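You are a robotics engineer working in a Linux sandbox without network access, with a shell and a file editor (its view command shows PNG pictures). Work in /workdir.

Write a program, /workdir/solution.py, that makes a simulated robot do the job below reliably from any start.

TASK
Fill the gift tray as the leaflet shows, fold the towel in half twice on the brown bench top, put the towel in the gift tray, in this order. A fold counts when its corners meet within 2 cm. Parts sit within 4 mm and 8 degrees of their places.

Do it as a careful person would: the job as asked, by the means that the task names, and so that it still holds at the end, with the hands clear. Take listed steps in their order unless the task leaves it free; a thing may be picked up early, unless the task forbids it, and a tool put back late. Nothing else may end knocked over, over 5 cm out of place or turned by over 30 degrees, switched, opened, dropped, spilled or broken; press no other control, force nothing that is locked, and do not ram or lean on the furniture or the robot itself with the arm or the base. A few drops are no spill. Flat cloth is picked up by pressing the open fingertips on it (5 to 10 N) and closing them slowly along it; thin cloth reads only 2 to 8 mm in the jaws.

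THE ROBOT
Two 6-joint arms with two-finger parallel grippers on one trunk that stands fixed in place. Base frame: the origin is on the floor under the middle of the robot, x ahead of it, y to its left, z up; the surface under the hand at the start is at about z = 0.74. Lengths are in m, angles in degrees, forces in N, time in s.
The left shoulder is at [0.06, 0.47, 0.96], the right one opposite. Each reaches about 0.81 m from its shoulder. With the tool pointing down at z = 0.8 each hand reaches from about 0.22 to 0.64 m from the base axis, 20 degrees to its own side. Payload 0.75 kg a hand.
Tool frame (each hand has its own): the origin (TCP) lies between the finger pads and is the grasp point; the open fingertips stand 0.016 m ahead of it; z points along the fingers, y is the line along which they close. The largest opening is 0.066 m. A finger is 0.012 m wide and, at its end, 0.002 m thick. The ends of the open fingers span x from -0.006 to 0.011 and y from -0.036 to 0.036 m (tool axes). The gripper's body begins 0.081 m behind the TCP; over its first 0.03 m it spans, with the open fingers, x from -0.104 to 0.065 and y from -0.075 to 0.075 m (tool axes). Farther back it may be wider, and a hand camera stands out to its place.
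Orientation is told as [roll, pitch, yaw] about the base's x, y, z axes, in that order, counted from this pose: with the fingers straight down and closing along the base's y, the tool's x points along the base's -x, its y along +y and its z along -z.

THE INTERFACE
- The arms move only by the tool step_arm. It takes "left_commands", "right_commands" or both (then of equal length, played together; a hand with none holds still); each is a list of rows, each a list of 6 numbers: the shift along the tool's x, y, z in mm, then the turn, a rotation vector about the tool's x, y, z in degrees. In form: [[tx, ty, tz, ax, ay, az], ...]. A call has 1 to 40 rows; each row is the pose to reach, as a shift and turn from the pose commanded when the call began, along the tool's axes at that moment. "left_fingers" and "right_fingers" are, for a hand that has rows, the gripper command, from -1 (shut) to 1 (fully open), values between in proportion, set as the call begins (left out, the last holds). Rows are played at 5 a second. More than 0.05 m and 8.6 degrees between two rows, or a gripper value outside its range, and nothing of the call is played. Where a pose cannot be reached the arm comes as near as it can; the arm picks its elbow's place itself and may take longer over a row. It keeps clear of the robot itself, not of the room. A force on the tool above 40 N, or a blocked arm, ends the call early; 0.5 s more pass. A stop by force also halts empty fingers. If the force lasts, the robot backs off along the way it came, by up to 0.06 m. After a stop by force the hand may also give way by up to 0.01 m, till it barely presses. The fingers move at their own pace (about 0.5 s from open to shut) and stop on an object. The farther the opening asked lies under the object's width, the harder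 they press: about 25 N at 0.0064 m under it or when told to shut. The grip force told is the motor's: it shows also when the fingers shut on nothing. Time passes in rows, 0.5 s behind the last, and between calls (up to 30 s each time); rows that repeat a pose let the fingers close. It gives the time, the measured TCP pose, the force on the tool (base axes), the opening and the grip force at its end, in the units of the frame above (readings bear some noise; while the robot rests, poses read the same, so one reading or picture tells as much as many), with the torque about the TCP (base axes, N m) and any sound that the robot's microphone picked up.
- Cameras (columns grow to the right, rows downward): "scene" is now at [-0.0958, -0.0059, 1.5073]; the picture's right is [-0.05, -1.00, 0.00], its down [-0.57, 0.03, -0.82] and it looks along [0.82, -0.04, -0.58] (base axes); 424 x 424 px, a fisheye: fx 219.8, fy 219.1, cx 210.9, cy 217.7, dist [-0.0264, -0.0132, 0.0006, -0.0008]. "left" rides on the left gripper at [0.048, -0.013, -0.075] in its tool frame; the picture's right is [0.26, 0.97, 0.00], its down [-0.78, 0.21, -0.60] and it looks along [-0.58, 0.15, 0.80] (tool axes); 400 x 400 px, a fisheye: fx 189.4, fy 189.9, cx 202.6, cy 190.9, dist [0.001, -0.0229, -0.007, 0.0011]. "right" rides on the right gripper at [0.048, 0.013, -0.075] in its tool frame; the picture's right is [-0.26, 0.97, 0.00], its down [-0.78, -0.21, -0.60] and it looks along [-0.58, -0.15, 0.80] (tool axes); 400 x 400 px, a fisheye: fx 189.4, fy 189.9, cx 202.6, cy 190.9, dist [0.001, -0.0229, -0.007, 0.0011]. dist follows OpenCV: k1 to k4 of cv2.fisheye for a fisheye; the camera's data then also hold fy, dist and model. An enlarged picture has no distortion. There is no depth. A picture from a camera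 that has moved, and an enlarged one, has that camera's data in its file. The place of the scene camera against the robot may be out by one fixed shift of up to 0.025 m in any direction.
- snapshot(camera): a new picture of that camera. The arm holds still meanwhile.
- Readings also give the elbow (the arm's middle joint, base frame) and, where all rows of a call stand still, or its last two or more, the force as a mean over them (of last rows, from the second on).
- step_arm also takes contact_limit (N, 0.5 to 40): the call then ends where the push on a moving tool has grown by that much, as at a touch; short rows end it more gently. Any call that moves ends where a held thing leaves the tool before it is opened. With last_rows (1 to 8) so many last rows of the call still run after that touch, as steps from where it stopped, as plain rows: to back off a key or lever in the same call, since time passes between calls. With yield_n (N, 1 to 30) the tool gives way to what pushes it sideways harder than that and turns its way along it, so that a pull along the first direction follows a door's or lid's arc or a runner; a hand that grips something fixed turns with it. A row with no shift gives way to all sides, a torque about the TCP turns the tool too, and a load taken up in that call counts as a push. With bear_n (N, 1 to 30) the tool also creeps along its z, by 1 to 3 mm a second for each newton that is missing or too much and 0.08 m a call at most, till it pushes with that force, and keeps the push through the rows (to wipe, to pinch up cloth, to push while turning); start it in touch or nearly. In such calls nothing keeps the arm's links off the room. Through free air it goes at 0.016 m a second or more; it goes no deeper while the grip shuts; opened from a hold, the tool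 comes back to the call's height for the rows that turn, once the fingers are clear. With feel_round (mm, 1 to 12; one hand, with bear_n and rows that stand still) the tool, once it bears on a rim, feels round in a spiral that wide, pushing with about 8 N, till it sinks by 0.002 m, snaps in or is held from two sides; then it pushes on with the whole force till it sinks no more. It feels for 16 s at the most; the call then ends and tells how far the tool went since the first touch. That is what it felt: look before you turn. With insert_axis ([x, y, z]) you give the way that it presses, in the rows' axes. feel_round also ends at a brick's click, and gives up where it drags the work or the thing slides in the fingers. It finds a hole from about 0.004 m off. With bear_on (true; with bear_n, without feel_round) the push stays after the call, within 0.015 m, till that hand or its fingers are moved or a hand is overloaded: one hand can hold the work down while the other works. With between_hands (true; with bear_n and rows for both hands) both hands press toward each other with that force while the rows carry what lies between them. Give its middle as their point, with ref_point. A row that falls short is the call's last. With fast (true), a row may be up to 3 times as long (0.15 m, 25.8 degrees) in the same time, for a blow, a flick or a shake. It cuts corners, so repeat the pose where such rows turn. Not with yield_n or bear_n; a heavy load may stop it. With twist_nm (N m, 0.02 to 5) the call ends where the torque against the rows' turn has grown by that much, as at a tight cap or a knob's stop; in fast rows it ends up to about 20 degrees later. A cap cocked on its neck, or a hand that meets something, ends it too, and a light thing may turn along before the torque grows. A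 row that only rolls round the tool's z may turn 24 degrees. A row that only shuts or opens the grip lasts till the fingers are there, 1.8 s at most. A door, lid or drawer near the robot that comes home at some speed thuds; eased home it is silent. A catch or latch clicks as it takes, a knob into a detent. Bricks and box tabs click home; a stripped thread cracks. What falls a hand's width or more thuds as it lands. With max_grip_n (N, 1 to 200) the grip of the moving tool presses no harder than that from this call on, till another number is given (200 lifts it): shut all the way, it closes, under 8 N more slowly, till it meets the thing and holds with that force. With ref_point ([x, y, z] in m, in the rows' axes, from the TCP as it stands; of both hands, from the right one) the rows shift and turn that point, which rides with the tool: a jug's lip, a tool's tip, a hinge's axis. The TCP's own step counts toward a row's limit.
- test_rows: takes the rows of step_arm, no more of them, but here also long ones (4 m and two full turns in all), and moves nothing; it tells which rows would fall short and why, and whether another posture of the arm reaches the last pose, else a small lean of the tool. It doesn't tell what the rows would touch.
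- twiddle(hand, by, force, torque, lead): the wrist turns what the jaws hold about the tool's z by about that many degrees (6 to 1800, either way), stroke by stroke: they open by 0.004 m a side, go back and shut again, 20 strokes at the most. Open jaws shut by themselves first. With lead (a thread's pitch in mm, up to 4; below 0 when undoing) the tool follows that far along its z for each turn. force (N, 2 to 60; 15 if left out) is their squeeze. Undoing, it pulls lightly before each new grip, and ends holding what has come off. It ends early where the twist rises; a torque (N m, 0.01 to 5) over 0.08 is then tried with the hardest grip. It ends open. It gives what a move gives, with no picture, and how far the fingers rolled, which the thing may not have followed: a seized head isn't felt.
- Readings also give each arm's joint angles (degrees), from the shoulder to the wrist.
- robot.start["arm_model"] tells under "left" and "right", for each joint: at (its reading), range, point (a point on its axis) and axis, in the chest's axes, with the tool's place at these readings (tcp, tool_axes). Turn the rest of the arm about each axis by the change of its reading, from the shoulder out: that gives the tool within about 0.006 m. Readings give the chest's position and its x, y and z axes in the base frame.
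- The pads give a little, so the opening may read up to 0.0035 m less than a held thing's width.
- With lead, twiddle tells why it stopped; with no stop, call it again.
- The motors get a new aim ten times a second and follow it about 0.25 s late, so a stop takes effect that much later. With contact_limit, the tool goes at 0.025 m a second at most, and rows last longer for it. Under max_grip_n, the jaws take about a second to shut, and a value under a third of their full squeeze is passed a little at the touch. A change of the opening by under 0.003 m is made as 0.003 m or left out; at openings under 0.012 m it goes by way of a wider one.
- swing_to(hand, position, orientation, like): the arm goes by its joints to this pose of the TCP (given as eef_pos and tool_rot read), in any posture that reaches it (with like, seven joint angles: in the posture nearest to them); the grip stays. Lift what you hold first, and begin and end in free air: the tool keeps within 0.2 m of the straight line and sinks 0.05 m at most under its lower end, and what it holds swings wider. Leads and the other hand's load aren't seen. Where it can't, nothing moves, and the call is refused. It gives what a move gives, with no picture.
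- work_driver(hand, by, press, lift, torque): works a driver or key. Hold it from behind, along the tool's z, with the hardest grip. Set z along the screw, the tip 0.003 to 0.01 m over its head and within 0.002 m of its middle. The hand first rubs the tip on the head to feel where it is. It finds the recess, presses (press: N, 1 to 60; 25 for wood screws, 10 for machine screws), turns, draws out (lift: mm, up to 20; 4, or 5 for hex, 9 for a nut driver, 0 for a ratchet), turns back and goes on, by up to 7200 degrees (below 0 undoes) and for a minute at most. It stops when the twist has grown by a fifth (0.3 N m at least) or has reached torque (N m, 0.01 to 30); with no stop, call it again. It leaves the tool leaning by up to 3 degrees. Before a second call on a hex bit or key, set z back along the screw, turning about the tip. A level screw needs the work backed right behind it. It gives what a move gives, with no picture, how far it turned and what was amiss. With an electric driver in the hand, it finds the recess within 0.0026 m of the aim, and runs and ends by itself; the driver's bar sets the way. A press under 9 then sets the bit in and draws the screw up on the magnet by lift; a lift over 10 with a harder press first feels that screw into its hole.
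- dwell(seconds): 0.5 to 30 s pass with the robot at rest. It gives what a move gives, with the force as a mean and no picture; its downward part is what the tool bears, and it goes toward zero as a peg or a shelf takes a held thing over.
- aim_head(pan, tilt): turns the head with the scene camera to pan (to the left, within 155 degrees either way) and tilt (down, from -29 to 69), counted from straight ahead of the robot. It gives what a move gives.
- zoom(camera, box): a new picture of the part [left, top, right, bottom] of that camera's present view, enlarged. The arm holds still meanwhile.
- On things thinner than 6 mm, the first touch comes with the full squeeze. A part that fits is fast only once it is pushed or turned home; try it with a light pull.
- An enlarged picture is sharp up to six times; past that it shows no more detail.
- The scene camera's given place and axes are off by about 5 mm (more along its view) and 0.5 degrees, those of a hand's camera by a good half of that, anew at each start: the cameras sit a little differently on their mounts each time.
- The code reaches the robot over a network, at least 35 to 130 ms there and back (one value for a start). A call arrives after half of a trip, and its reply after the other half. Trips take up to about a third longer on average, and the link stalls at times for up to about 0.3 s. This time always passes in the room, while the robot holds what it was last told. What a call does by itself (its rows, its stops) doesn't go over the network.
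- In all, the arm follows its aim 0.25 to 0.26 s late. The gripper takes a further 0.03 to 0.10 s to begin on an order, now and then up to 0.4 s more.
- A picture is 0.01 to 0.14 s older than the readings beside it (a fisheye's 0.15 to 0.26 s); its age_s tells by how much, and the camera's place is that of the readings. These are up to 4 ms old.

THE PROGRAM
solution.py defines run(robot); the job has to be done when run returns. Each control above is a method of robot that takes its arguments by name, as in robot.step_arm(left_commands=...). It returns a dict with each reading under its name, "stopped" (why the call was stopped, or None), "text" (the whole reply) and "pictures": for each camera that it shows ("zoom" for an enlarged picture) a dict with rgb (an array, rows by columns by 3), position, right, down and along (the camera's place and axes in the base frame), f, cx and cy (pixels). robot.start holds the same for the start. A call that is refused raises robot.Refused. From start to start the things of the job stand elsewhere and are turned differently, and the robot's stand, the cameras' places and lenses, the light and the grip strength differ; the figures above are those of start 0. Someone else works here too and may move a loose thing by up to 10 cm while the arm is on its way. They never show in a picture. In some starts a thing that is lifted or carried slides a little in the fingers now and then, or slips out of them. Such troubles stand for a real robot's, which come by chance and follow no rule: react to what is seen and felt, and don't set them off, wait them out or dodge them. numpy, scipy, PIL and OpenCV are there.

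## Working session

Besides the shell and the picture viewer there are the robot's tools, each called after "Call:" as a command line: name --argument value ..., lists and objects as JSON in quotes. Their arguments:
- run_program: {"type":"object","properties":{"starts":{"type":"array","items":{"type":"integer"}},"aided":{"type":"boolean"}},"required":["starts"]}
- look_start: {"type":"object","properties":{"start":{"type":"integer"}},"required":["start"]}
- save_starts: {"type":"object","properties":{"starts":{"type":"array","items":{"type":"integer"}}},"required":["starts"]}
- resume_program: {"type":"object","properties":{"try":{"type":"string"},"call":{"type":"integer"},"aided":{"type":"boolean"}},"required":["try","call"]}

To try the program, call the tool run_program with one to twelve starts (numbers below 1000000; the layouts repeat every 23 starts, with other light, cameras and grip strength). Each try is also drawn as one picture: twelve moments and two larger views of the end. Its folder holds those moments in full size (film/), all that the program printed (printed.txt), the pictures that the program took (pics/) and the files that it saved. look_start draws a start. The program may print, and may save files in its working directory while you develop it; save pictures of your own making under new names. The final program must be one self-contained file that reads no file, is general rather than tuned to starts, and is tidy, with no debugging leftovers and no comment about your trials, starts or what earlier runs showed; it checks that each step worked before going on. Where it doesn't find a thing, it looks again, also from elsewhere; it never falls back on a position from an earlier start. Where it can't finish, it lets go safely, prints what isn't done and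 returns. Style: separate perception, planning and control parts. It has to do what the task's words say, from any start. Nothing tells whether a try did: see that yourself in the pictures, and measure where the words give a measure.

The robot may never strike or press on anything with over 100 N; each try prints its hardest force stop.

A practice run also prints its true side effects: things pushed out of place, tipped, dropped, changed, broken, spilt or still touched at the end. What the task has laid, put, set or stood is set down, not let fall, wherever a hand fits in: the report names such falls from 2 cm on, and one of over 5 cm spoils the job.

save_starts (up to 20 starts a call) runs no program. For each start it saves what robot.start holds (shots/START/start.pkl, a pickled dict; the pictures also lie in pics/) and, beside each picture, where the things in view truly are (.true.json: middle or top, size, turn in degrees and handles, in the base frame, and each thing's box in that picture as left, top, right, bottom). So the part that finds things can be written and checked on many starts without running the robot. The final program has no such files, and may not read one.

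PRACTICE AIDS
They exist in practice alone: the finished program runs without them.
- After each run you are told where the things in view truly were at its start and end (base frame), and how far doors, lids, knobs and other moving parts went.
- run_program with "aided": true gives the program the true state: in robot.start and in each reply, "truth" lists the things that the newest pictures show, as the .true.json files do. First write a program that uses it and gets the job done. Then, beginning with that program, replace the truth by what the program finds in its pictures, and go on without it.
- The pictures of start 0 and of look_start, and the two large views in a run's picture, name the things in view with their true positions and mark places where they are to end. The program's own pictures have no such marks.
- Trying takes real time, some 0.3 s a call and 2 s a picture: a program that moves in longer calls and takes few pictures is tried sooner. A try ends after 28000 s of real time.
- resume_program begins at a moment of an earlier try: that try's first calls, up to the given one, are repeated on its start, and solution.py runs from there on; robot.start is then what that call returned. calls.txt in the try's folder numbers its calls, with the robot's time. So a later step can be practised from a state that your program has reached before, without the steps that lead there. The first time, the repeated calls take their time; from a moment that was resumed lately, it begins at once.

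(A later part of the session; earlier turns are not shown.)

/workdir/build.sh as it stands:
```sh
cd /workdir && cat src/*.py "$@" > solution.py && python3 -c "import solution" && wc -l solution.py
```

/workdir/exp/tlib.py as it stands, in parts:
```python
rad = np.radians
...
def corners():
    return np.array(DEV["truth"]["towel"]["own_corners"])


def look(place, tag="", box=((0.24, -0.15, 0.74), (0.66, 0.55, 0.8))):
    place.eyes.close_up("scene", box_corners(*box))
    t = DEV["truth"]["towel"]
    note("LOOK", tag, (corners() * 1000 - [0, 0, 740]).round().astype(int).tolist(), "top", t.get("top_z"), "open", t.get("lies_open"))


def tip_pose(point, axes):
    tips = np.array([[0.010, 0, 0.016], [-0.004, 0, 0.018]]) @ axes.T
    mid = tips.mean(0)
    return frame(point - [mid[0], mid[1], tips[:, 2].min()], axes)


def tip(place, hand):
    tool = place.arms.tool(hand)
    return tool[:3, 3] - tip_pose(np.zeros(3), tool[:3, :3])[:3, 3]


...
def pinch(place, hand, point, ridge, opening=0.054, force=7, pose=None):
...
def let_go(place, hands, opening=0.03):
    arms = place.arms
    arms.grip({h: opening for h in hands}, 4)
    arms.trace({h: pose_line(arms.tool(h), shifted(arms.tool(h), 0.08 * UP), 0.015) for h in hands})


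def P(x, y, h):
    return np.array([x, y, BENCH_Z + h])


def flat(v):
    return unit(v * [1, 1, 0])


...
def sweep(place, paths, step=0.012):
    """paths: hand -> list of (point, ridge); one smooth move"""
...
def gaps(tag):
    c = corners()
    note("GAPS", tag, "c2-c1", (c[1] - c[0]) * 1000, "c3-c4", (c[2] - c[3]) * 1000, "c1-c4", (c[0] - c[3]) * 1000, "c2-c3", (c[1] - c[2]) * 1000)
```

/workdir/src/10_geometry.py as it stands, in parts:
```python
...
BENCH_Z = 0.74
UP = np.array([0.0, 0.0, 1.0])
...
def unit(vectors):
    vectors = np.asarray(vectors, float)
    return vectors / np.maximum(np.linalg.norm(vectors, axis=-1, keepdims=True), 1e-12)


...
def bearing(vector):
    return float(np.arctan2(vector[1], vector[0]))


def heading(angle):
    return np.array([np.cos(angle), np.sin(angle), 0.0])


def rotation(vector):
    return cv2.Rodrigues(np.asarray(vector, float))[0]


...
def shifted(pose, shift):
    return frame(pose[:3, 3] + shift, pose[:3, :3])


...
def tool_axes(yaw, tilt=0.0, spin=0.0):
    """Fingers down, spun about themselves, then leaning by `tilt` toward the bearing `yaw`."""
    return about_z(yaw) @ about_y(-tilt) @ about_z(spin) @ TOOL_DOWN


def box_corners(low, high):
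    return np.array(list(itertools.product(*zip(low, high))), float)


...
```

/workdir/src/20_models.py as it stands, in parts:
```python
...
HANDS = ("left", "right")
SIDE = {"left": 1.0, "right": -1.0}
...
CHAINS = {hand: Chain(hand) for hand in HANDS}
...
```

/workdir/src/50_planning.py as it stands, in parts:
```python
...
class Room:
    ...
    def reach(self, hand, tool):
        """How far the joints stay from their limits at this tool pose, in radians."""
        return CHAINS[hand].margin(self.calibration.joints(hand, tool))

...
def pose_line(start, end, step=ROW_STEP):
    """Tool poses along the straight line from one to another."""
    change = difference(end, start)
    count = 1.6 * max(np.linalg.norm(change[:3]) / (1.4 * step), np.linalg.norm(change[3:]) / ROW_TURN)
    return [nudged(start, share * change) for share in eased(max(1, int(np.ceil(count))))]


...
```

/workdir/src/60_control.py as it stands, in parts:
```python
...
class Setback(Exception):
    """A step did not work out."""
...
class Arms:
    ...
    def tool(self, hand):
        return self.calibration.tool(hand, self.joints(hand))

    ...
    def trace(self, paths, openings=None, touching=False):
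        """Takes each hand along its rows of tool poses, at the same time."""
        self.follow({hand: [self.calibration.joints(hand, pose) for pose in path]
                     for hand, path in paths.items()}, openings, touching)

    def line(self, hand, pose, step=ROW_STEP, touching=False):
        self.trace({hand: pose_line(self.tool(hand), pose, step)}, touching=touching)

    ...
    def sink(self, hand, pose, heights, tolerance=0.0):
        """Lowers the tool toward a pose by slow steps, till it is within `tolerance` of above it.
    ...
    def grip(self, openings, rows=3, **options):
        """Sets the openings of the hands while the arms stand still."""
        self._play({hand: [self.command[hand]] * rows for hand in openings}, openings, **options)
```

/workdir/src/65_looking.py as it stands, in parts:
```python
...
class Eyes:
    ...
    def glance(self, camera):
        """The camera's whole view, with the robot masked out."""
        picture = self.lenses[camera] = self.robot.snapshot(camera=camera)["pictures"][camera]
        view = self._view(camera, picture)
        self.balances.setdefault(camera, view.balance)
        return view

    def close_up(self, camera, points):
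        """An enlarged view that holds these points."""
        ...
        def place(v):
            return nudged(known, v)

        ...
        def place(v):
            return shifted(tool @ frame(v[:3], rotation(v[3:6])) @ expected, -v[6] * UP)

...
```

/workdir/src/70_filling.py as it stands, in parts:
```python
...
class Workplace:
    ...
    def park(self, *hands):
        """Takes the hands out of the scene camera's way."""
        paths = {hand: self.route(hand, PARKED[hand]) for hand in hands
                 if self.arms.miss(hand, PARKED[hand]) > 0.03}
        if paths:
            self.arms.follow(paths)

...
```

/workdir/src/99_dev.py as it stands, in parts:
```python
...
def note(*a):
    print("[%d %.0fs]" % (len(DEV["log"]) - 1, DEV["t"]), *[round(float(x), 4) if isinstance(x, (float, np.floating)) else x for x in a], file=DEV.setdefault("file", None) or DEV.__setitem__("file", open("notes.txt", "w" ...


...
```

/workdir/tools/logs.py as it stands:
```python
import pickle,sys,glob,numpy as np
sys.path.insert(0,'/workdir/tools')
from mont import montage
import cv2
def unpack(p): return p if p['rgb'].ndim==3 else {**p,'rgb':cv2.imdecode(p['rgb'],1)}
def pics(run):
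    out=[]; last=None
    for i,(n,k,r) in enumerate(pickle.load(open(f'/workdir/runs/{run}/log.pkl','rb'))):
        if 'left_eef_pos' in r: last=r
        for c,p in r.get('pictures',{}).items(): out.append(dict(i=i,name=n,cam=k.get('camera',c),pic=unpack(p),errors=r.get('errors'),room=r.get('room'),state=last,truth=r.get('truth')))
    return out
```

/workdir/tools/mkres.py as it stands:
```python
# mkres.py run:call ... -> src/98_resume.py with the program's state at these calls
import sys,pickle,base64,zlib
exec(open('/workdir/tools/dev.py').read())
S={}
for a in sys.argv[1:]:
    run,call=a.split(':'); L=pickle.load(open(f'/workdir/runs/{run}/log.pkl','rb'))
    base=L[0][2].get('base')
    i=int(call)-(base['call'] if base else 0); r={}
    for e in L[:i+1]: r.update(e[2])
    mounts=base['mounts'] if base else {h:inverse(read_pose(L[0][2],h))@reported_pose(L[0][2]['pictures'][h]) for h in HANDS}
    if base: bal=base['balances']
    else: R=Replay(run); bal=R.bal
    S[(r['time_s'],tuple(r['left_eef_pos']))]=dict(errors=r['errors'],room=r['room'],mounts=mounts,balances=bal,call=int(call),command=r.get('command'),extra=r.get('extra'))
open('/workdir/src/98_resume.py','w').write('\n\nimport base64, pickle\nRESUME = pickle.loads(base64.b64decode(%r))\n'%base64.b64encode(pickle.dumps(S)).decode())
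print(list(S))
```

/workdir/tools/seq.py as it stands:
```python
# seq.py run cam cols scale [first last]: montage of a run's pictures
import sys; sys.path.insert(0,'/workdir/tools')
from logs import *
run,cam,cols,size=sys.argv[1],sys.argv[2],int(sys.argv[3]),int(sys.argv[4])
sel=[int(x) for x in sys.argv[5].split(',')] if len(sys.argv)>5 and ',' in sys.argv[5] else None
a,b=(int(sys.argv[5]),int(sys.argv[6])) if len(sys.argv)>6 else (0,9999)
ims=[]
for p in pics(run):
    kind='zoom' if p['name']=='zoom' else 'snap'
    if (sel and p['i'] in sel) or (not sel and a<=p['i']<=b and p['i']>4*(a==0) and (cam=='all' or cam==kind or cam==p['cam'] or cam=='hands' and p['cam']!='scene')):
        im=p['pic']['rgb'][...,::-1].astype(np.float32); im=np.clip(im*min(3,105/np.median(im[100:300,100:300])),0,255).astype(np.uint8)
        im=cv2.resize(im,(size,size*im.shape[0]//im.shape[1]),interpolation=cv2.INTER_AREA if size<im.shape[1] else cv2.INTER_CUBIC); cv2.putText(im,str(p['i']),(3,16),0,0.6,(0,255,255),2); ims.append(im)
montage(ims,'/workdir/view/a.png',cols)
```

View /workdir/runs/022_start2/film.png

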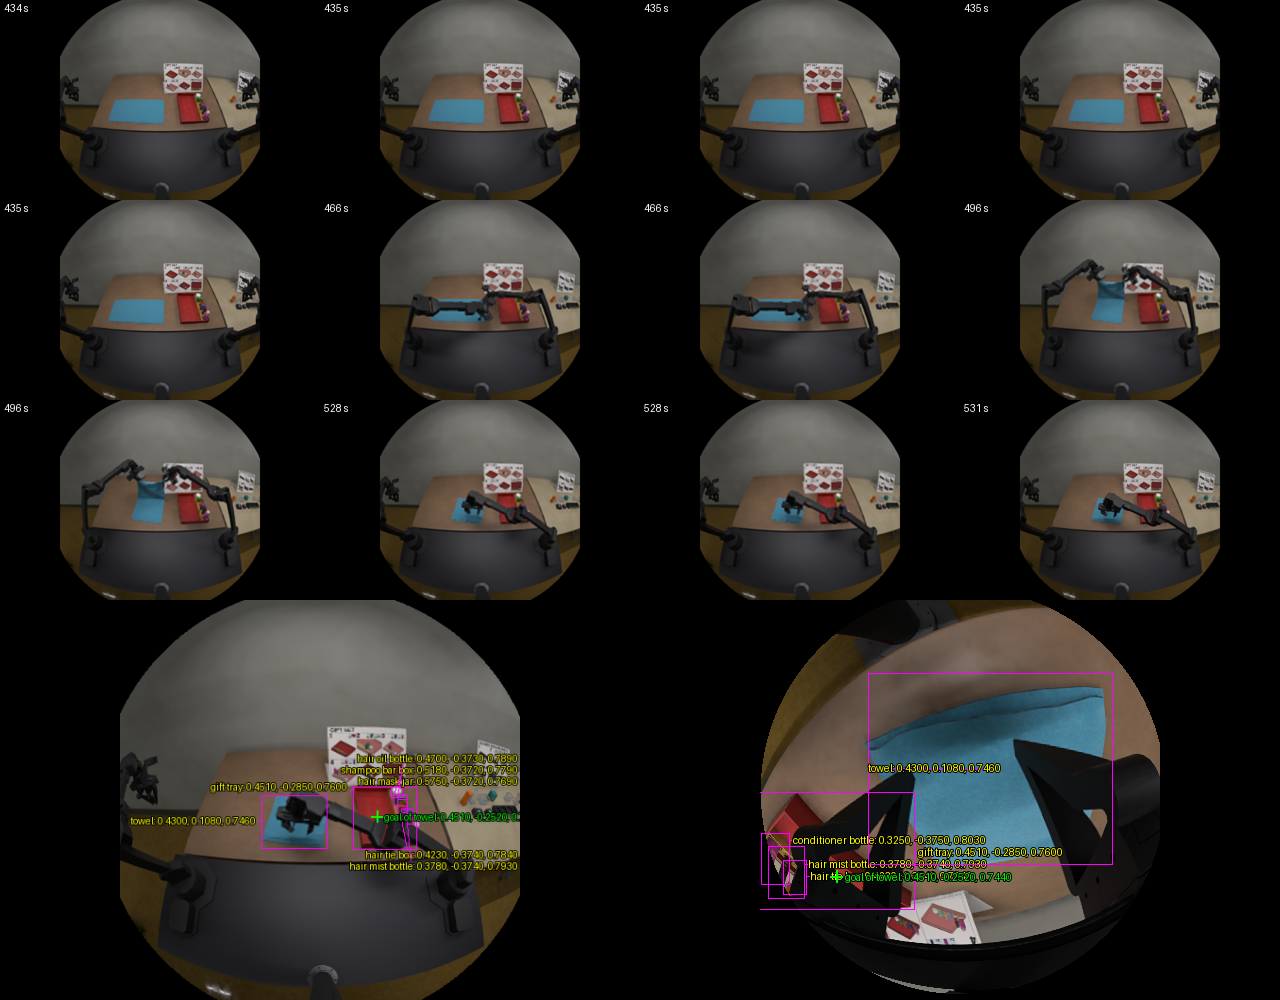

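```bash
cd /workdir; cat > exp/t9.py <<'EOF'
HIGH = ((0.24, -0.15, 0.74), (0.6, 0.35, 1.25))
LOW = ((0.24, -0.1, 0.74), (0.6, 0.28, 0.85))


def strain(room, hand, pose):
    m = room.reach(hand, pose)
    return 4 * max(0, 0.35 - m) ** 2 + 100 * max(0, 0.1 - m)


def slanted(room, hand, point, ridge, level):
    radial = bearing(point - CHAINS[hand].shoulder)
    best = None
    for lean in rad(np.arange(-45, 46 + 35 * (point[2] > 0.85), 2.5)):
        axes = tool_axes(ridge, lean) if level else tool_axes(radial, lean, ridge - radial)
        pose = tip_pose(point, axes)
        cost = 0.2 * lean ** 2 + strain(room, hand, pose)
        if best is None or cost < best[0]:
            best = cost, pose
    if room.reach(hand, best[1]) < 0.02:
        raise Setback(f"out of reach {hand} {point * 1000}")
    return best[1]


def nip(place, hand, corner, inward, d=0.034, out=0.012, side=-1):
    opening = d + out
    point = corner + (d - opening / 2) * heading(inward)
    h = point[2] - BENCH_Z
    point[2] = BENCH_Z
    pose = slanted(place.room, hand, point, inward + side * np.pi / 2, True)
    pose = tip_pose(point, rotation(-rad(4) * np.cross(UP, heading(inward))) @ pose[:3, :3])
    point[2] += h
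    pinch(place, hand, point, inward + side * np.pi / 2, opening, 6, shifted(pose, opening / 2 * np.sin(rad(4)) * UP))


def fold1(place):
    c = corners()
    beta = bearing(c[2] - c[3])
    nip(place, "left", c[3], beta + rad(45))
    sweep(place, {"left": [(P(0.265, -0.04, 0.02), rad(-35))]})
    look(place, "dragged")
    c = corners()
    beta = bearing(c[2] - tip(place, "left")) - 0.09
    nip(place, "right", c[2], beta + rad(135))
    look(place, "pinched")

    def pair(p, h, turn, half=0.103):
        side = heading(rad(turn + 90)) * half
        return {"left": (P(*p[:2], h) + side, rad(turn - 135)), "right": (P(*p[:2], h) - side, rad(turn - 45))}

    def go(*way, step=0.015):
        keys = [pair(*w) for w in way]
        sweep(place, {h: [k[h] for k in keys] for h in HANDS}, step)

    rho = 15
    m, n = (tip(place, "left") + tip(place, "right")) / 2, P(max(0.30, place.eyes.bench_edge + 0.045), 0.05, 0)
    t0 = np.degrees(bearing(tip(place, "right") - tip(place, "left"))) + 90
    v = heading(rad(rho))
    go((m + [0, 0.03, 0], 0.12, t0), (m + [0, 0.06, 0], 0.25, 0.7 * t0), ((m + n) / 2 + [0, 0.04, 0], 0.38, 0.4 * t0), (n, 0.5, rho), step=0.018)
    look(place, "hanging", HIGH)
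    place.arms.grip({"left": 0.0}, 12)
    look(place, "hanging", HIGH)
    go((n, 0.475, rho), (n + 0.05 * v, 0.44, rho), (n + 0.15 * v, 0.33, rho), (n + 0.25 * v, 0.225, rho))
    look(place, "apex", HIGH)
    for h in (0.10, 0.04, 0.012):
        c = corners()
        mid, u = (c[0] + c[1]) / 2, flat(c[0] - c[1])
        v = np.cross(u, UP)
        go((mid + (0.018 + (h - 0.012)) * v, h, np.degrees(bearing(v))))
        look(place, str(h), LOW)
    let_go(place, HANDS, 0.02)
    place.park(*HANDS)
    look(place, "fold 1", LOW)
    gaps("fold 1")


def fold2(place):
    c = corners()
    u = flat(c[0] - c[1] + c[3] - c[2]); v = np.cross(u, UP)
    pr = c.mean(0) + 0.02 * v
    pl = c.mean(0) + 0.225 * v
    pr[2] = pl[2] = BENCH_Z + 0.006
    pinch(place, "right", pr, bearing(v), 0.06)
    look(place, "one", LOW)
    pinch(place, "left", pl, bearing(v), 0.06)
    look(place, "pinched", LOW)
    half = np.linalg.norm(pl - pr) / 2 - 0.001
    m = (pl + pr) / 2

    def go(*way):
        sweep(place, {h: [(P(x, y, z) + SIDE[h] * half * heading(rad(t)), rad(t)) for x, y, z, t in way] for h in HANDS})

    t0 = np.degrees(bearing(v))
    go((m[0], m[1], 0.06, t0), (m[0], m[1], 0.125, t0), (0.38, 0.08, 0.125, 45), (0.31, 0.08, 0.125, 90))
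    look(place, "hanging", LOW)
    gaps("hanging")
    go((0.32, 0.08, 0.1, 90), (0.35, 0.08, 0.085, 90), (0.38, 0.08, 0.05, 90))
    look(place, "half", LOW)
    go((0.41, 0.08, 0.022, 90), (0.43, 0.08, 0.012, 90))
    look(place, "down", LOW)
    gaps("down")
    let_go(place, HANDS, 0.04)
    place.park(*HANDS)
    look(place, "fold 2", LOW)
    gaps("fold 2")


def experiment(place):
    look(place, "start")
    fold1(place)
    fold2(place)
EOF
sh build.sh exp/tlib.py exp/t9.py
```

```text
2234 solution.py
```

Call:
resume_program --try "010_start2" --call 188 --aided true

```text
start 2: the program ran to its end; ended at 503 s after 67 calls; force stops 0; side effects: none; picture: runs/023_start2/film.png
truly, at the start (base frame, m): gift tray middle [0.449, -0.286, 0.76], turned 91.0 degrees; hair mask jar middle [0.4, -0.053, 0.765], turned 105.0 degrees; shampoo bar box middle [0.33, -0.08, 0.775], turned -94.0 degrees; hair oil bottle middle [0.508, -0.047, 0.785], turned -54.0 degrees; hair tie box middle [0.509, 0.024, 0.78], turned 73.0 degrees; hair mist bottle middle [0.579, -0.033, 0.789], turned -60.0 degrees; conditioner bottle middle [0.283, 0.023, 0.799], turned -172.0 degrees; towel middle [0.404, 0.303, 0.757], its own corners [[0.321, 0.422, 0.743], [0.415, 0.323, 0.743], [0.549, 0.191, 0.743], [0.3, 0.17, 0.743]], 36% lying open; brown bench top top [0.605, 0.02, 0.74], turned -90.0 degrees; gift tray top [0.449, -0.253, 0.744], turned 91.0 degrees
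truly, at the end (base frame, m): gift tray middle [0.451, -0.285, 0.76], turned 91.0 degrees; hair mask jar middle [0.575, -0.372, 0.769], turned 90.0 degrees; shampoo bar box middle [0.518, -0.372, 0.779], turned -89.0 degrees; hair oil bottle middle [0.47, -0.373, 0.789], turned -100.0 degrees; hair tie box middle [0.423, -0.374, 0.784], turned 91.0 degrees; hair mist bottle middle [0.378, -0.374, 0.793], turned -134.0 degrees; conditioner bottle middle [0.325, -0.375, 0.803], turned 144.0 degrees; towel middle [0.376, 0.005, 0.756], its own corners [[0.356, -0.133, 0.749], [0.365, -0.118, 0.752], [0.389, -0.087, 0.743], [0.325, -0.077, 0.766]], 30% lying open; brown bench top top [0.605, 0.02, 0.74], turned -90.0 degrees; gift tray top [0.451, -0.252, 0.744], turned 91.0 degrees; sun fluid box middle [0.535, -0.82, 0.789], turned -75.0 degrees; wide lock lid middle [0.45, -0.895, 0.757], turned -99.0 degrees
```

```bash
cd /workdir; grep -v sink runs/023_start2/notes.txt; python3 tools/seq.py 023_start2 all 5 380
```

```text
[5 338s] LOOK start [[321, 422, 3], [415, 323, 3], [549, 191, 3], [300, 170, 3]] top 0.794 open 0.36
[11 354s] pinched left reach 29.8175 tilt 4.0 width 0.004 [-1.   1.3 -0.6] [3.4 3.4 0.1]
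[13 361s] at [(20, 0.004, [259, -42, 21])]
[14 361s] LOOK dragged [[300, 413, 3], [402, 314, 4], [494, -29, 3], [261, -42, 26]] top 0.783 open 0.74
[20 380s] pinched right reach 16.1643 tilt 27.7669 width 0.0025 [2.7 1.9 1.3] [-1.1  8.8  2.4]
[22 381s] LOOK pinched [[298, 412, 3], [402, 314, 4], [487, -18, 21], [266, -42, 25]] top 0.783 open 0.76
[24 392s] at [(20, 0.0029, [270, 149, 500]), (17, 0.0025, [328, -53, 496])]
[25 392s] LOOK hanging [[294, 220, 36], [328, -32, 15], [330, -57, 503], [266, 149, 506]] top 1.251 open 0.12
[27 395s] LOOK hanging [[290, 218, 36], [326, -34, 16], [329, -57, 504], [266, 149, 507]] top 1.252 open 0.11
[28 403s] at [(20, 0.0029, [513, 210, 224]), (22, 0.0025, [572, 11, 227])]
[29 403s] LOOK apex [[286, 220, 3], [326, -34, 3], [572, 6, 235], [511, 208, 232]] top 0.975 open 0.57
[30 408s] at [(31, 0.0029, [394, 206, 99]), (20, 0.0025, [431, 5, 99])]
[31 408s] LOOK 0.1 [[286, 220, 3], [326, -34, 3], [436, 2, 107], [393, 204, 106]] top 0.85 open 0.55
[32 410s] at [(34, 0.0029, [334, 199, 38]), (20, 0.0025, [371, -3, 37])]
[33 410s] LOOK 0.04 [[286, 220, 3], [326, -34, 3], [376, -8, 45], [333, 197, 45]] top 0.789 open 0.52
[34 412s] at [(28, 0.0029, [308, 195, 11]), (20, 0.0025, [344, -5, 13])]
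[35 412s] LOOK 0.012 [[285, 217, 3], [325, -35, 4], [350, -10, 21], [307, 193, 18]] top 0.765 open 0.5
[39 429s] LOOK fold 1 [[284, 216, 3], [322, -38, 3], [320, -27, 22], [284, 203, 22]] top 0.762 open 0.51
[39 429s] GAPS fold 1 c2-c1 [  38. -254.    0.] c3-c4 [  36. -230.    0.] c1-c4 [  0.  13. -19.] c2-c3 [  2. -11. -19.]
[46 451s] pinched right reach 6.2333 tilt 32.5 width 0.0104 [1.7 3.1 9.6] [2.7 6.2 9.3]
[48 452s] LOOK one [[286, 203, 3], [320, -19, 3], [308, -3, 24], [282, 192, 21]] top 0.768 open 0.46
[54 470s] pinched left reach 15.5225 tilt 22.5 width 0.0 [-1.8 -2.1  0.1] [-0.2 -2.8 -0.4]
[56 472s] LOOK pinched [[286, 202, 3], [319, -19, 3], [308, -3, 24], [282, 191, 21]] top 0.771 open 0.46
[58 484s] at [(17, 0.0, [314, 178, 126]), (8, 0.0083, [311, -20, 120])]
[59 484s] LOOK hanging [[297, -86, 19], [335, -93, 20], [359, -70, 53], [241, -63, 41]] top 0.885 open 0.28
[59 484s] GAPS hanging c2-c1 [38. -7.  1.] c3-c4 [118.  -7.  12.] c1-c4 [ 56. -23. -22.] c2-c3 [-24. -23. -33.]
[60 488s] at [(31, 0.0, [381, 181, 50]), (21, 0.0083, [379, -22, 47])]
[61 488s] LOOK half [[305, -87, 3], [336, -92, 5], [366, -79, 6], [283, -74, 23]] top 0.818 open 0.28
[62 490s] at [(28, 0.0, [433, 180, 12]), (19, 0.0076, [423, -9, 20])]
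[63 490s] LOOK down [[356, -125, 15], [367, -110, 17], [390, -84, 3], [338, -69, 33]] top 0.789 open 0.28
[63 490s] GAPS down c2-c1 [11. 15.  2.] c3-c4 [ 52. -15. -30.] c1-c4 [ 18. -56. -18.] c2-c3 [-23. -26.  14.]
[67 503s] LOOK fold 2 [[356, -133, 9], [365, -118, 12], [389, -87, 3], [325, -77, 26]] top 0.791 open 0.3
[67 503s] GAPS fold 2 c2-c1 [ 9. 15.  3.] c3-c4 [ 64. -10. -23.] c1-c4 [ 31. -56. -17.] c2-c3 [-24. -31.   9.]
[67 503s] real 497.914 cpu 1.5933
```

View /workdir/view/a.png

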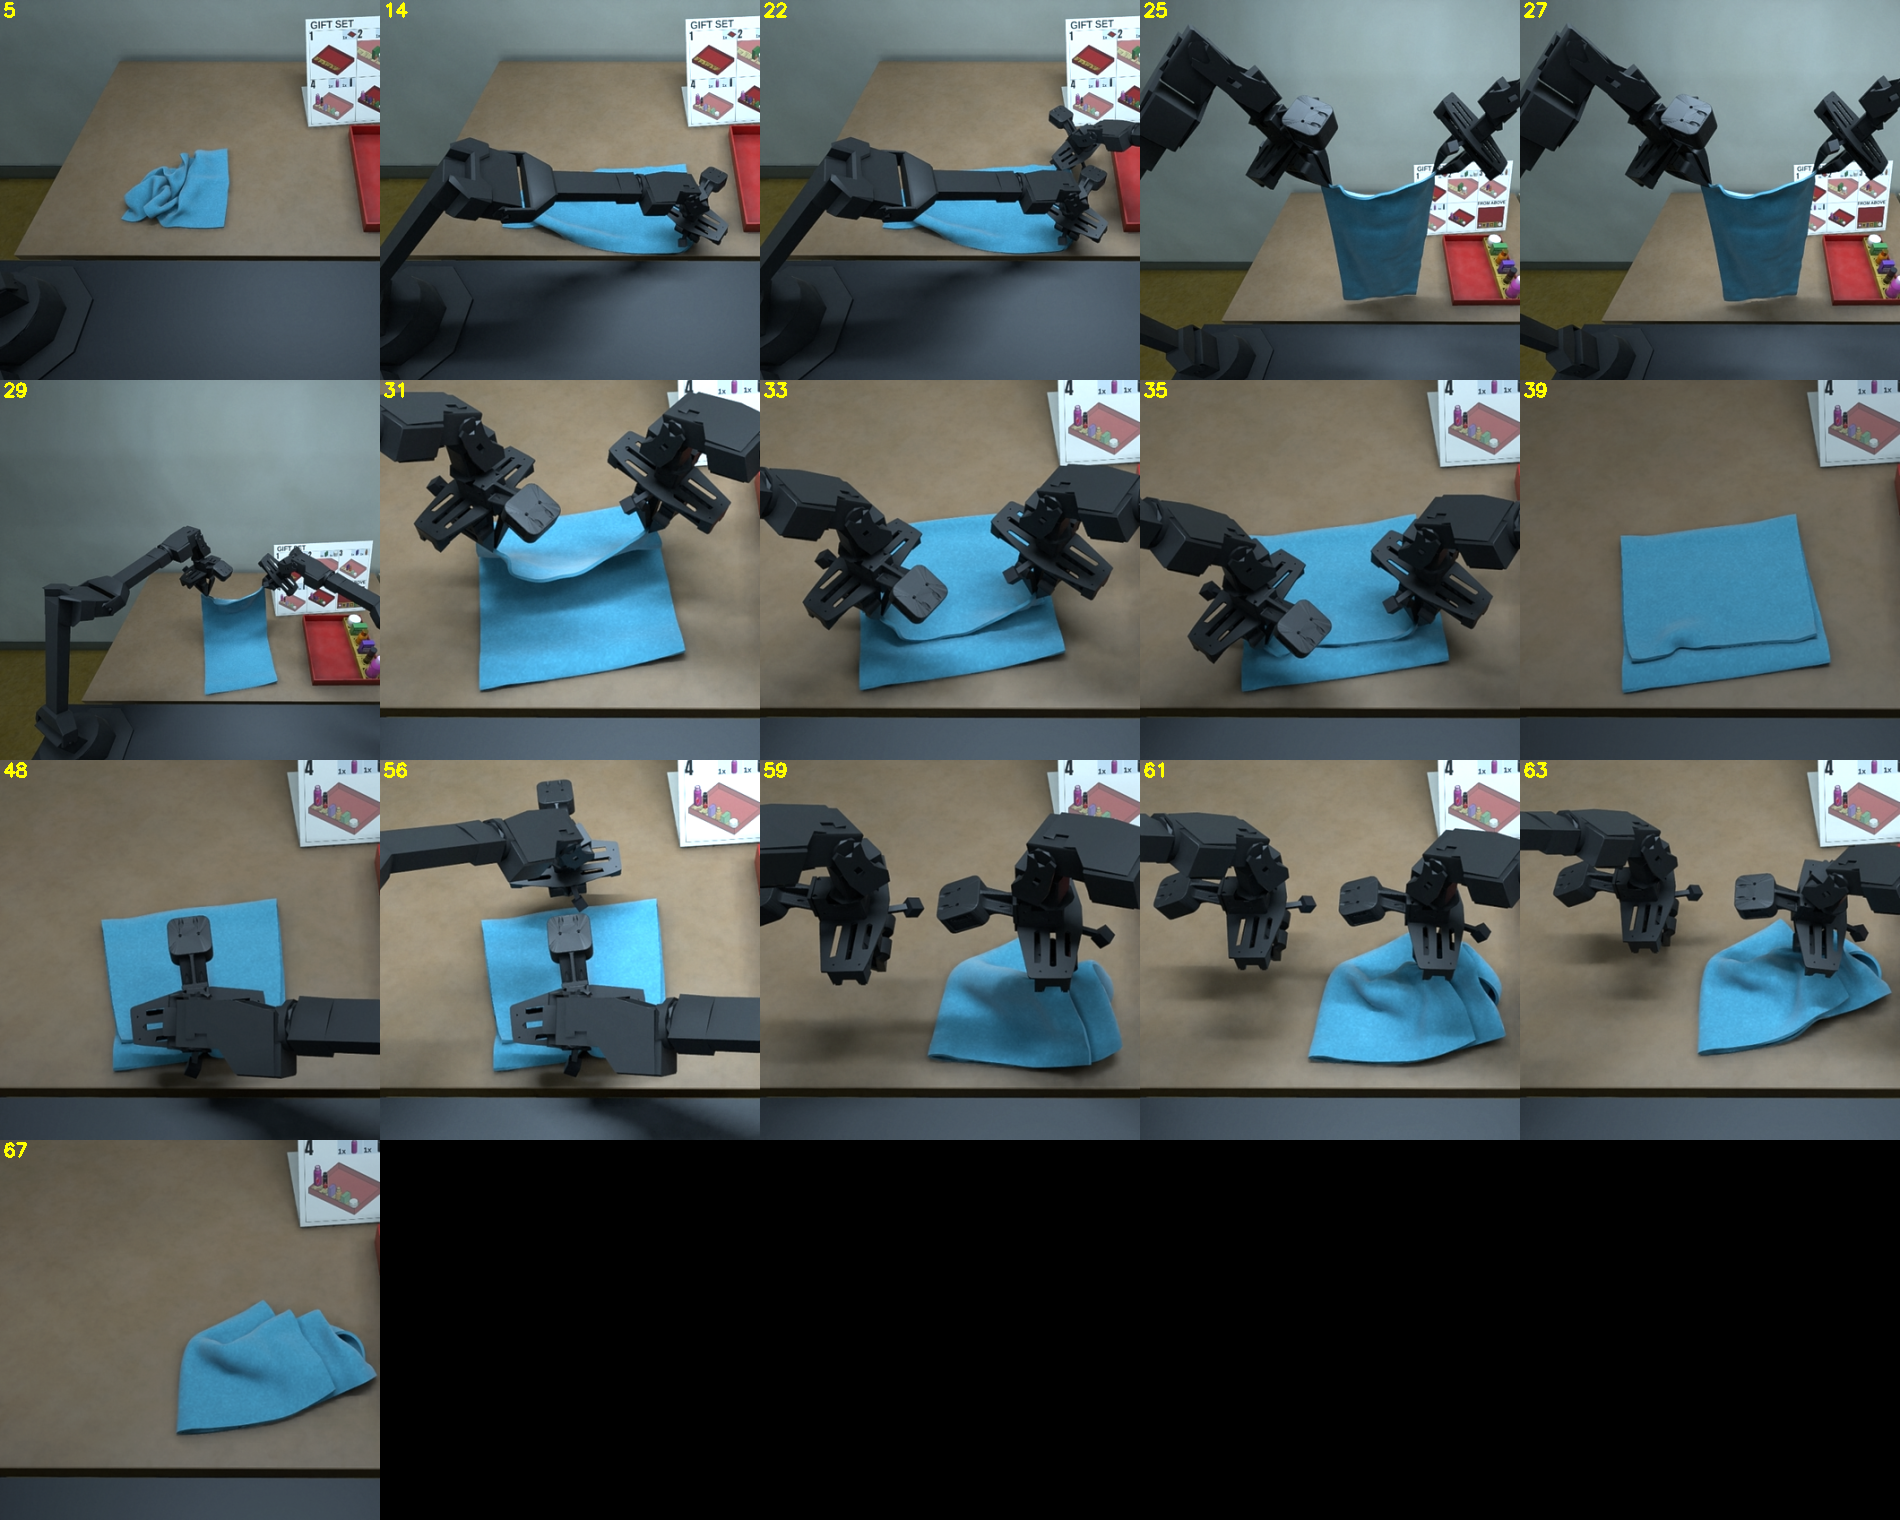

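```bash
cd /workdir; python3 tools/mkres.py 010_start2:188 010_start3:229 010_start5:297 010_start7:213 019_start2:229 023_start2:215
python3 - <<'EOF'
s=open('/workdir/exp/t9.py').read()
s=s.replace("cost = 0.2 * lean ** 2 + strain(room, hand, pose)","cost = 0.2 * (lean - (0 if level else LEAN[0])) ** 2 * (5 if LEAN[0] and not level else 1) + strain(room, hand, pose)")
s=s.replace("HIGH = (","LEAN = [0.0]\nHIGH = (")
open('/workdir/exp/t9.py','w').write(s)
EOF
cat > exp/t10.py <<'EOF'


def experiment(place):
    def pair(p, h, turn):
        side = heading(rad(turn + 90)) * half
        return {"left": (P(*p[:2], h) + side, rad(turn - 135)), "right": (P(*p[:2], h) - side, rad(turn - 45))}

    def go(*way, step=0.015):
        keys = [pair(*w) for w in way]
        sweep(place, {h: [k[h] for k in keys] for h in HANDS}, step)

    def top():
        place.eyes.close_up("scene", np.array([tip(place, h) + d for h in HANDS for d in box_corners([-.02] * 3, [.02] * 3)]))

    rho = 15
    n, v = P(0.3, 0.05, 0), heading(rad(rho))
    LEAN[0] = rad(40)
    top()
    for half in (0.108, 0.113):
        go((n, 0.5, rho))
        top()
        look(place, str(half), HIGH)
    go((n, 0.475, rho), (n + 0.05 * v, 0.44, rho), (n + 0.15 * v, 0.33, rho), (n + 0.25 * v, 0.225, rho))
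    top()
    look(place, "apex", HIGH)
    for h in (0.10, 0.04, 0.014):
        c = corners()
        mid, u = (c[0] + c[1]) / 2, flat(c[0] - c[1])
        v = np.cross(u, UP)
        go((mid + (0.012 + (h - 0.012)) * v, h, np.degrees(bearing(v))))
        look(place, str(h), LOW)
    for hand in HANDS:
        place.eyes.glance(hand)
    arms = place.arms
    arms.grip({h: 0.016 for h in HANDS}, 4)
    look(place, "open", LOW)
    arms.trace({h: pose_line(arms.tool(h), shifted(arms.tool(h), -0.03 * flat(arms.tool(h)[:3, 2]) + 0.004 * UP), 0.008) for h in HANDS})
    look(place, "out", LOW)
    arms.trace({h: pose_line(arms.tool(h), shifted(arms.tool(h), 0.08 * UP), 0.015) for h in HANDS})
    place.park(*HANDS)
    look(place, "fold 1", LOW)
    gaps("fold 1")
    place.robot.dwell(seconds=10)
    look(place, "fold 1", LOW)
EOF
sh build.sh exp/tlib.py exp/t9.py exp/t10.py
```

```text
[(337.5, (0.2749, 0.6204, 1.0614)), (431.6, (0.2724, 0.6219, 1.0633)), (501.7, (0.2756, 0.617, 1.0601)), (389.3, (0.2799, 0.6187, 1.0605)), (434.5, (0.2805, 0.6208, 1.0601)), (395.3, (0.2648, 0.1548, 1.2572))]
2279 solution.py
```

Call:
resume_program --try "023_start2" --call 215 --aided true

```text
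start 2: the program ran to its end; ended at 446 s after 31 calls; force stops 0; side effects: none; picture: runs/024_start2/film.png
truly, at the start (base frame, m): gift tray middle [0.449, -0.286, 0.76], turned 91.0 degrees; hair mask jar middle [0.4, -0.053, 0.765], turned 105.0 degrees; shampoo bar box middle [0.33, -0.08, 0.775], turned -94.0 degrees; hair oil bottle middle [0.508, -0.047, 0.785], turned -54.0 degrees; hair tie box middle [0.509, 0.024, 0.78], turned 73.0 degrees; hair mist bottle middle [0.579, -0.033, 0.789], turned -60.0 degrees; conditioner bottle middle [0.283, 0.023, 0.799], turned -172.0 degrees; towel middle [0.404, 0.303, 0.757], its own corners [[0.321, 0.422, 0.743], [0.415, 0.323, 0.743], [0.549, 0.191, 0.743], [0.3, 0.17, 0.743]], 36% lying open; brown bench top top [0.605, 0.02, 0.74], turned -90.0 degrees; gift tray top [0.449, -0.253, 0.744], turned 91.0 degrees
truly, at the end (base frame, m): gift tray middle [0.451, -0.285, 0.76], turned 91.0 degrees; hair mask jar middle [0.575, -0.372, 0.769], turned 90.0 degrees; shampoo bar box middle [0.518, -0.372, 0.779], turned -89.0 degrees; hair oil bottle middle [0.47, -0.373, 0.789], turned -100.0 degrees; hair tie box middle [0.423, -0.374, 0.784], turned 91.0 degrees; hair mist bottle middle [0.378, -0.374, 0.793], turned -134.0 degrees; conditioner bottle middle [0.325, -0.375, 0.803], turned 144.0 degrees; towel middle [0.375, 0.089, 0.747], its own corners [[0.258, 0.194, 0.743], [0.312, -0.056, 0.743], [0.311, -0.052, 0.767], [0.254, 0.192, 0.768]], 49% lying open; brown bench top top [0.605, 0.02, 0.74], turned -90.0 degrees; gift tray top [0.451, -0.252, 0.744], turned 91.0 degrees; sun fluid box middle [0.535, -0.82, 0.789], turned -75.0 degrees; wide lock lid middle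 [0.45, -0.895, 0.757], turned -99.0 degrees
```

```bash
cd /workdir; grep -v sink runs/024_start2/notes.txt; python3 tools/seq.py 024_start2 all 5 380
```

```text
[6 398s] at [(25, 0.0029, [270, 156, 502]), (25, 0.0025, [328, -59, 501])]
[8 398s] LOOK 0.108 [[289, 212, 35], [321, -40, 20], [329, -63, 507], [265, 157, 508]] top 1.256 open 0.08
[9 400s] at [(44, 0.0029, [269, 161, 501]), (30, 0.0025, [328, -58, 496])]
[11 400s] LOOK 0.113 [[284, 218, 34], [315, -33, 16], [330, -63, 503], [264, 162, 507]] top 1.256 open 0.07
[12 407s] at [(21, 0.0029, [510, 219, 221]), (20, 0.0025, [574, 1, 224])]
[14 407s] LOOK apex [[269, 213, 3], [324, -35, 3], [575, -4, 232], [505, 217, 227]] top 0.972 open 0.57
[15 411s] at [(17, 0.0029, [370, 217, 99]), (17, 0.0025, [422, 0, 97])]
[16 411s] LOOK 0.1 [[269, 213, 3], [324, -35, 3], [425, -7, 104], [367, 215, 106]] top 0.847 open 0.54
[17 414s] at [(14, 0.0029, [309, 205, 37]), (16, 0.0025, [362, -12, 41])]
[18 414s] LOOK 0.04 [[269, 213, 3], [324, -35, 3], [366, -18, 48], [307, 203, 44]] top 0.792 open 0.5
[19 416s] at [(14, 0.0029, [284, 201, 12]), (18, 0.0025, [336, -17, 16])]
[20 416s] LOOK 0.014 [[266, 212, 3], [323, -35, 3], [341, -23, 23], [282, 199, 19]] top 0.767 open 0.49
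[24 423s] LOOK open [[265, 211, 3], [323, -37, 2], [343, -26, 21], [276, 204, 36]] top 0.776 open 0.49
[26 426s] LOOK out [[258, 194, 3], [313, -57, 2], [322, -53, 18], [254, 192, 29]] top 0.769 open 0.49
[29 435s] LOOK fold 1 [[258, 194, 3], [312, -56, 3], [311, -52, 27], [254, 192, 28]] top 0.768 open 0.49
[29 435s] GAPS fold 1 c2-c1 [  54. -250.    0.] c3-c4 [  57. -244.   -1.] c1-c4 [  4.   2. -25.] c2-c3 [  1.  -4. -24.]
[31 446s] LOOK fold 1 [[258, 194, 3], [312, -56, 3], [311, -52, 27], [254, 192, 28]] top 0.768 open 0.49
[31 446s] real 91.4361 cpu 1.1213
```

View /workdir/view/a.png

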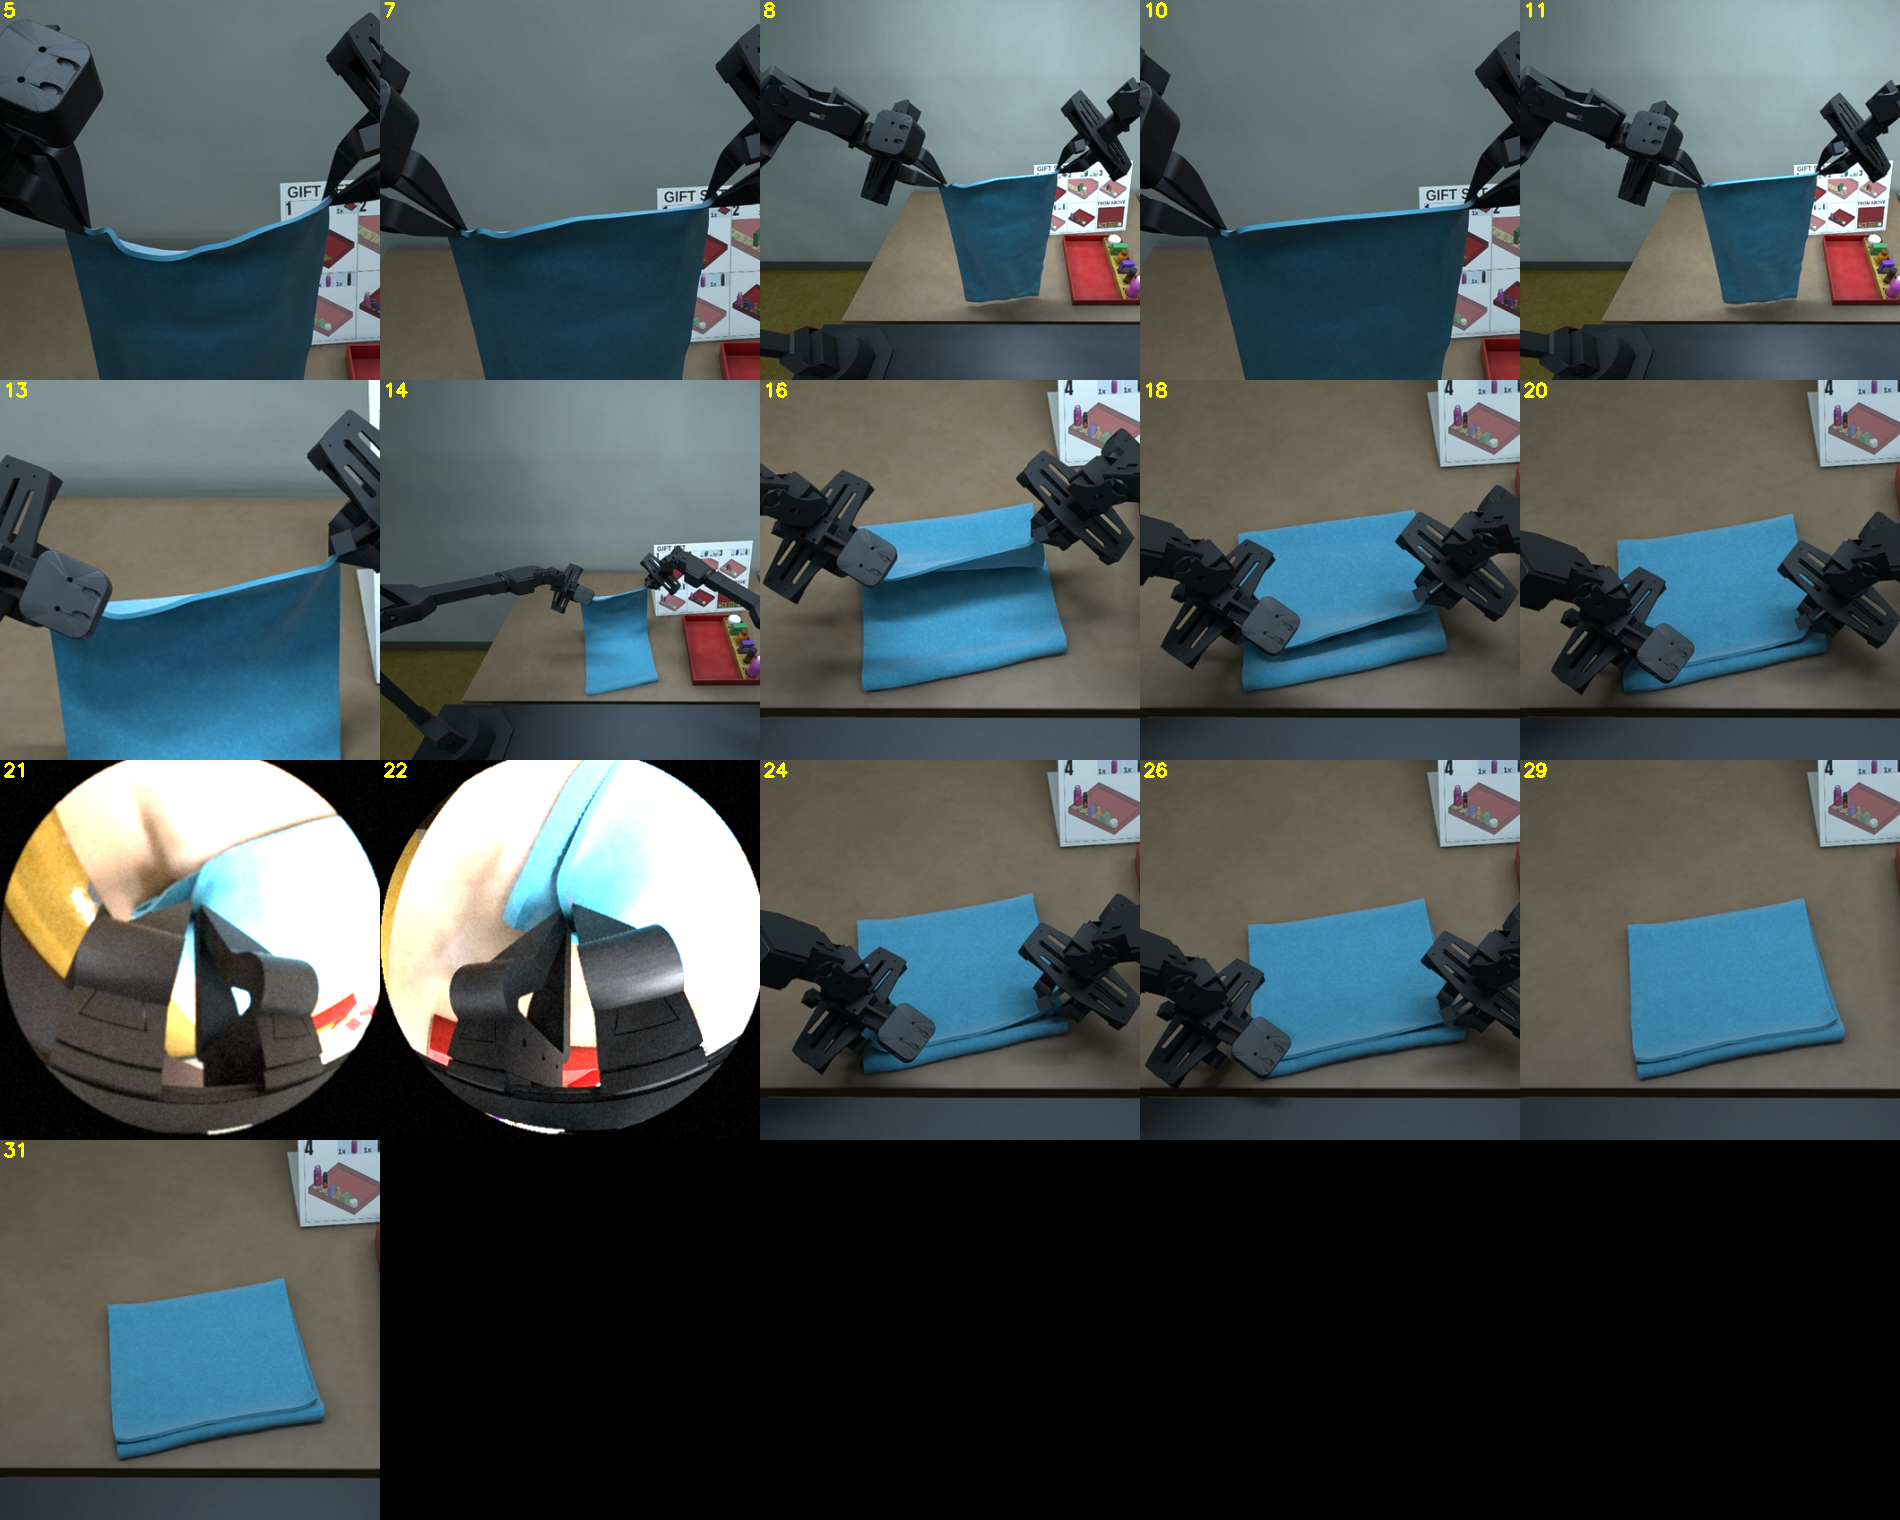

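```bash
cd /workdir; cat > exp/t10.py <<'EOF'


def experiment(place):
    def pair(p, h, turn):
        side = heading(rad(turn + 90)) * half
        return {"left": (P(*p[:2], h) + side, rad(turn - 135)), "right": (P(*p[:2], h) - side, rad(turn - 45))}

    def go(*way, step=0.015):
        keys = [pair(*w) for w in way]
        sweep(place, {h: [k[h] for k in keys] for h in HANDS}, step)

    rho = 15
    n, v = P(0.3, 0.05, 0), heading(rad(rho))
    half = 0.111
    go((n - 0.03 * v, 0.51, rho))
    go((n + 0.0 * v, 0.49, rho), (n + 0.06 * v, 0.455, rho), (n + 0.16 * v, 0.345, rho), (n + 0.26 * v, 0.225, rho))
    look(place, "apex", HIGH)
    for h in (0.10, 0.04, 0.009):
        c = corners()
        mid, u = (c[0] + c[1]) / 2, flat(c[0] - c[1])
        v = np.cross(u, UP)
        go((mid + (0.015 + (h - 0.009)) * v, h, np.degrees(bearing(v))))
        look(place, str(h), LOW)
    arms = place.arms
    arms.grip({h: 0.014 for h in HANDS}, 4)
    look(place, "open", LOW)
    out = {h: unit(SIDE[h] * u - v) for h in HANDS}
    arms.trace({h: pose_line(arms.tool(h), shifted(arms.tool(h), 0.03 * out[h]), 0.008) for h in HANDS})
    note([tip(place, h) * 1000 for h in HANDS])
    look(place, "out", LOW)
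    arms.trace({h: pose_line(arms.tool(h), shifted(arms.tool(h), 0.05 * UP), 0.015) for h in HANDS})
    look(place, "up", LOW)
    gaps("fold 1")
    c = corners()
    for h, k in (("left", 3), ("right", 2)):
        p = c[k] - 0.012 * out[h]
        p[2] = BENCH_Z
        pose = tip_pose(p, arms.tool(h)[:3, :3])
        arms.grip({h: 0.0})
        arms.sink(h, pose, (0.04, 0.022, 0.010))
        arms.grip({h: 0.0}, 5, bear_n=3, insert_axis=(pose[:3, :3].T @ -UP).tolist())
        note(tip(place, h) * 1000)
        look(place, "pressed", LOW)
        arms.line(h, shifted(pose, 0.05 * UP), 0.015)
    place.park(*HANDS)
    look(place, "fold 1", LOW)
    gaps("fold 1")
EOF
sh build.sh exp/tlib.py exp/t9.py exp/t10.py
```

```text
2282 solution.py
```

Call:
resume_program --try "023_start2" --call 215 --aided true

```text
start 2: the program ran to its end; ended at 456 s after 35 calls; force stops 0; side effects: none; picture: runs/025_start2/film.png
truly, at the start (base frame, m): gift tray middle [0.449, -0.286, 0.76], turned 91.0 degrees; hair mask jar middle [0.4, -0.053, 0.765], turned 105.0 degrees; shampoo bar box middle [0.33, -0.08, 0.775], turned -94.0 degrees; hair oil bottle middle [0.508, -0.047, 0.785], turned -54.0 degrees; hair tie box middle [0.509, 0.024, 0.78], turned 73.0 degrees; hair mist bottle middle [0.579, -0.033, 0.789], turned -60.0 degrees; conditioner bottle middle [0.283, 0.023, 0.799], turned -172.0 degrees; towel middle [0.404, 0.303, 0.757], its own corners [[0.321, 0.422, 0.743], [0.415, 0.323, 0.743], [0.549, 0.191, 0.743], [0.3, 0.17, 0.743]], 36% lying open; brown bench top top [0.605, 0.02, 0.74], turned -90.0 degrees; gift tray top [0.449, -0.253, 0.744], turned 91.0 degrees
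truly, at the end (base frame, m): gift tray middle [0.451, -0.285, 0.76], turned 91.0 degrees; hair mask jar middle [0.575, -0.372, 0.769], turned 90.0 degrees; shampoo bar box middle [0.518, -0.372, 0.779], turned -89.0 degrees; hair oil bottle middle [0.47, -0.373, 0.789], turned -100.0 degrees; hair tie box middle [0.423, -0.374, 0.784], turned 91.0 degrees; hair mist bottle middle [0.378, -0.374, 0.793], turned -134.0 degrees; conditioner bottle middle [0.325, -0.375, 0.803], turned 144.0 degrees; towel middle [0.413, 0.111, 0.746], its own corners [[0.269, 0.205, 0.743], [0.328, -0.043, 0.743], [0.329, -0.04, 0.754], [0.266, 0.204, 0.754]], 52% lying open; brown bench top top [0.605, 0.02, 0.74], turned -90.0 degrees; gift tray top [0.451, -0.252, 0.744], turned 91.0 degrees; sun fluid box middle [0.535, -0.82, 0.789], turned -75.0 degrees; wide lock lid middle [0.45, -0.895, 0.757], turned -99.0 degrees
```

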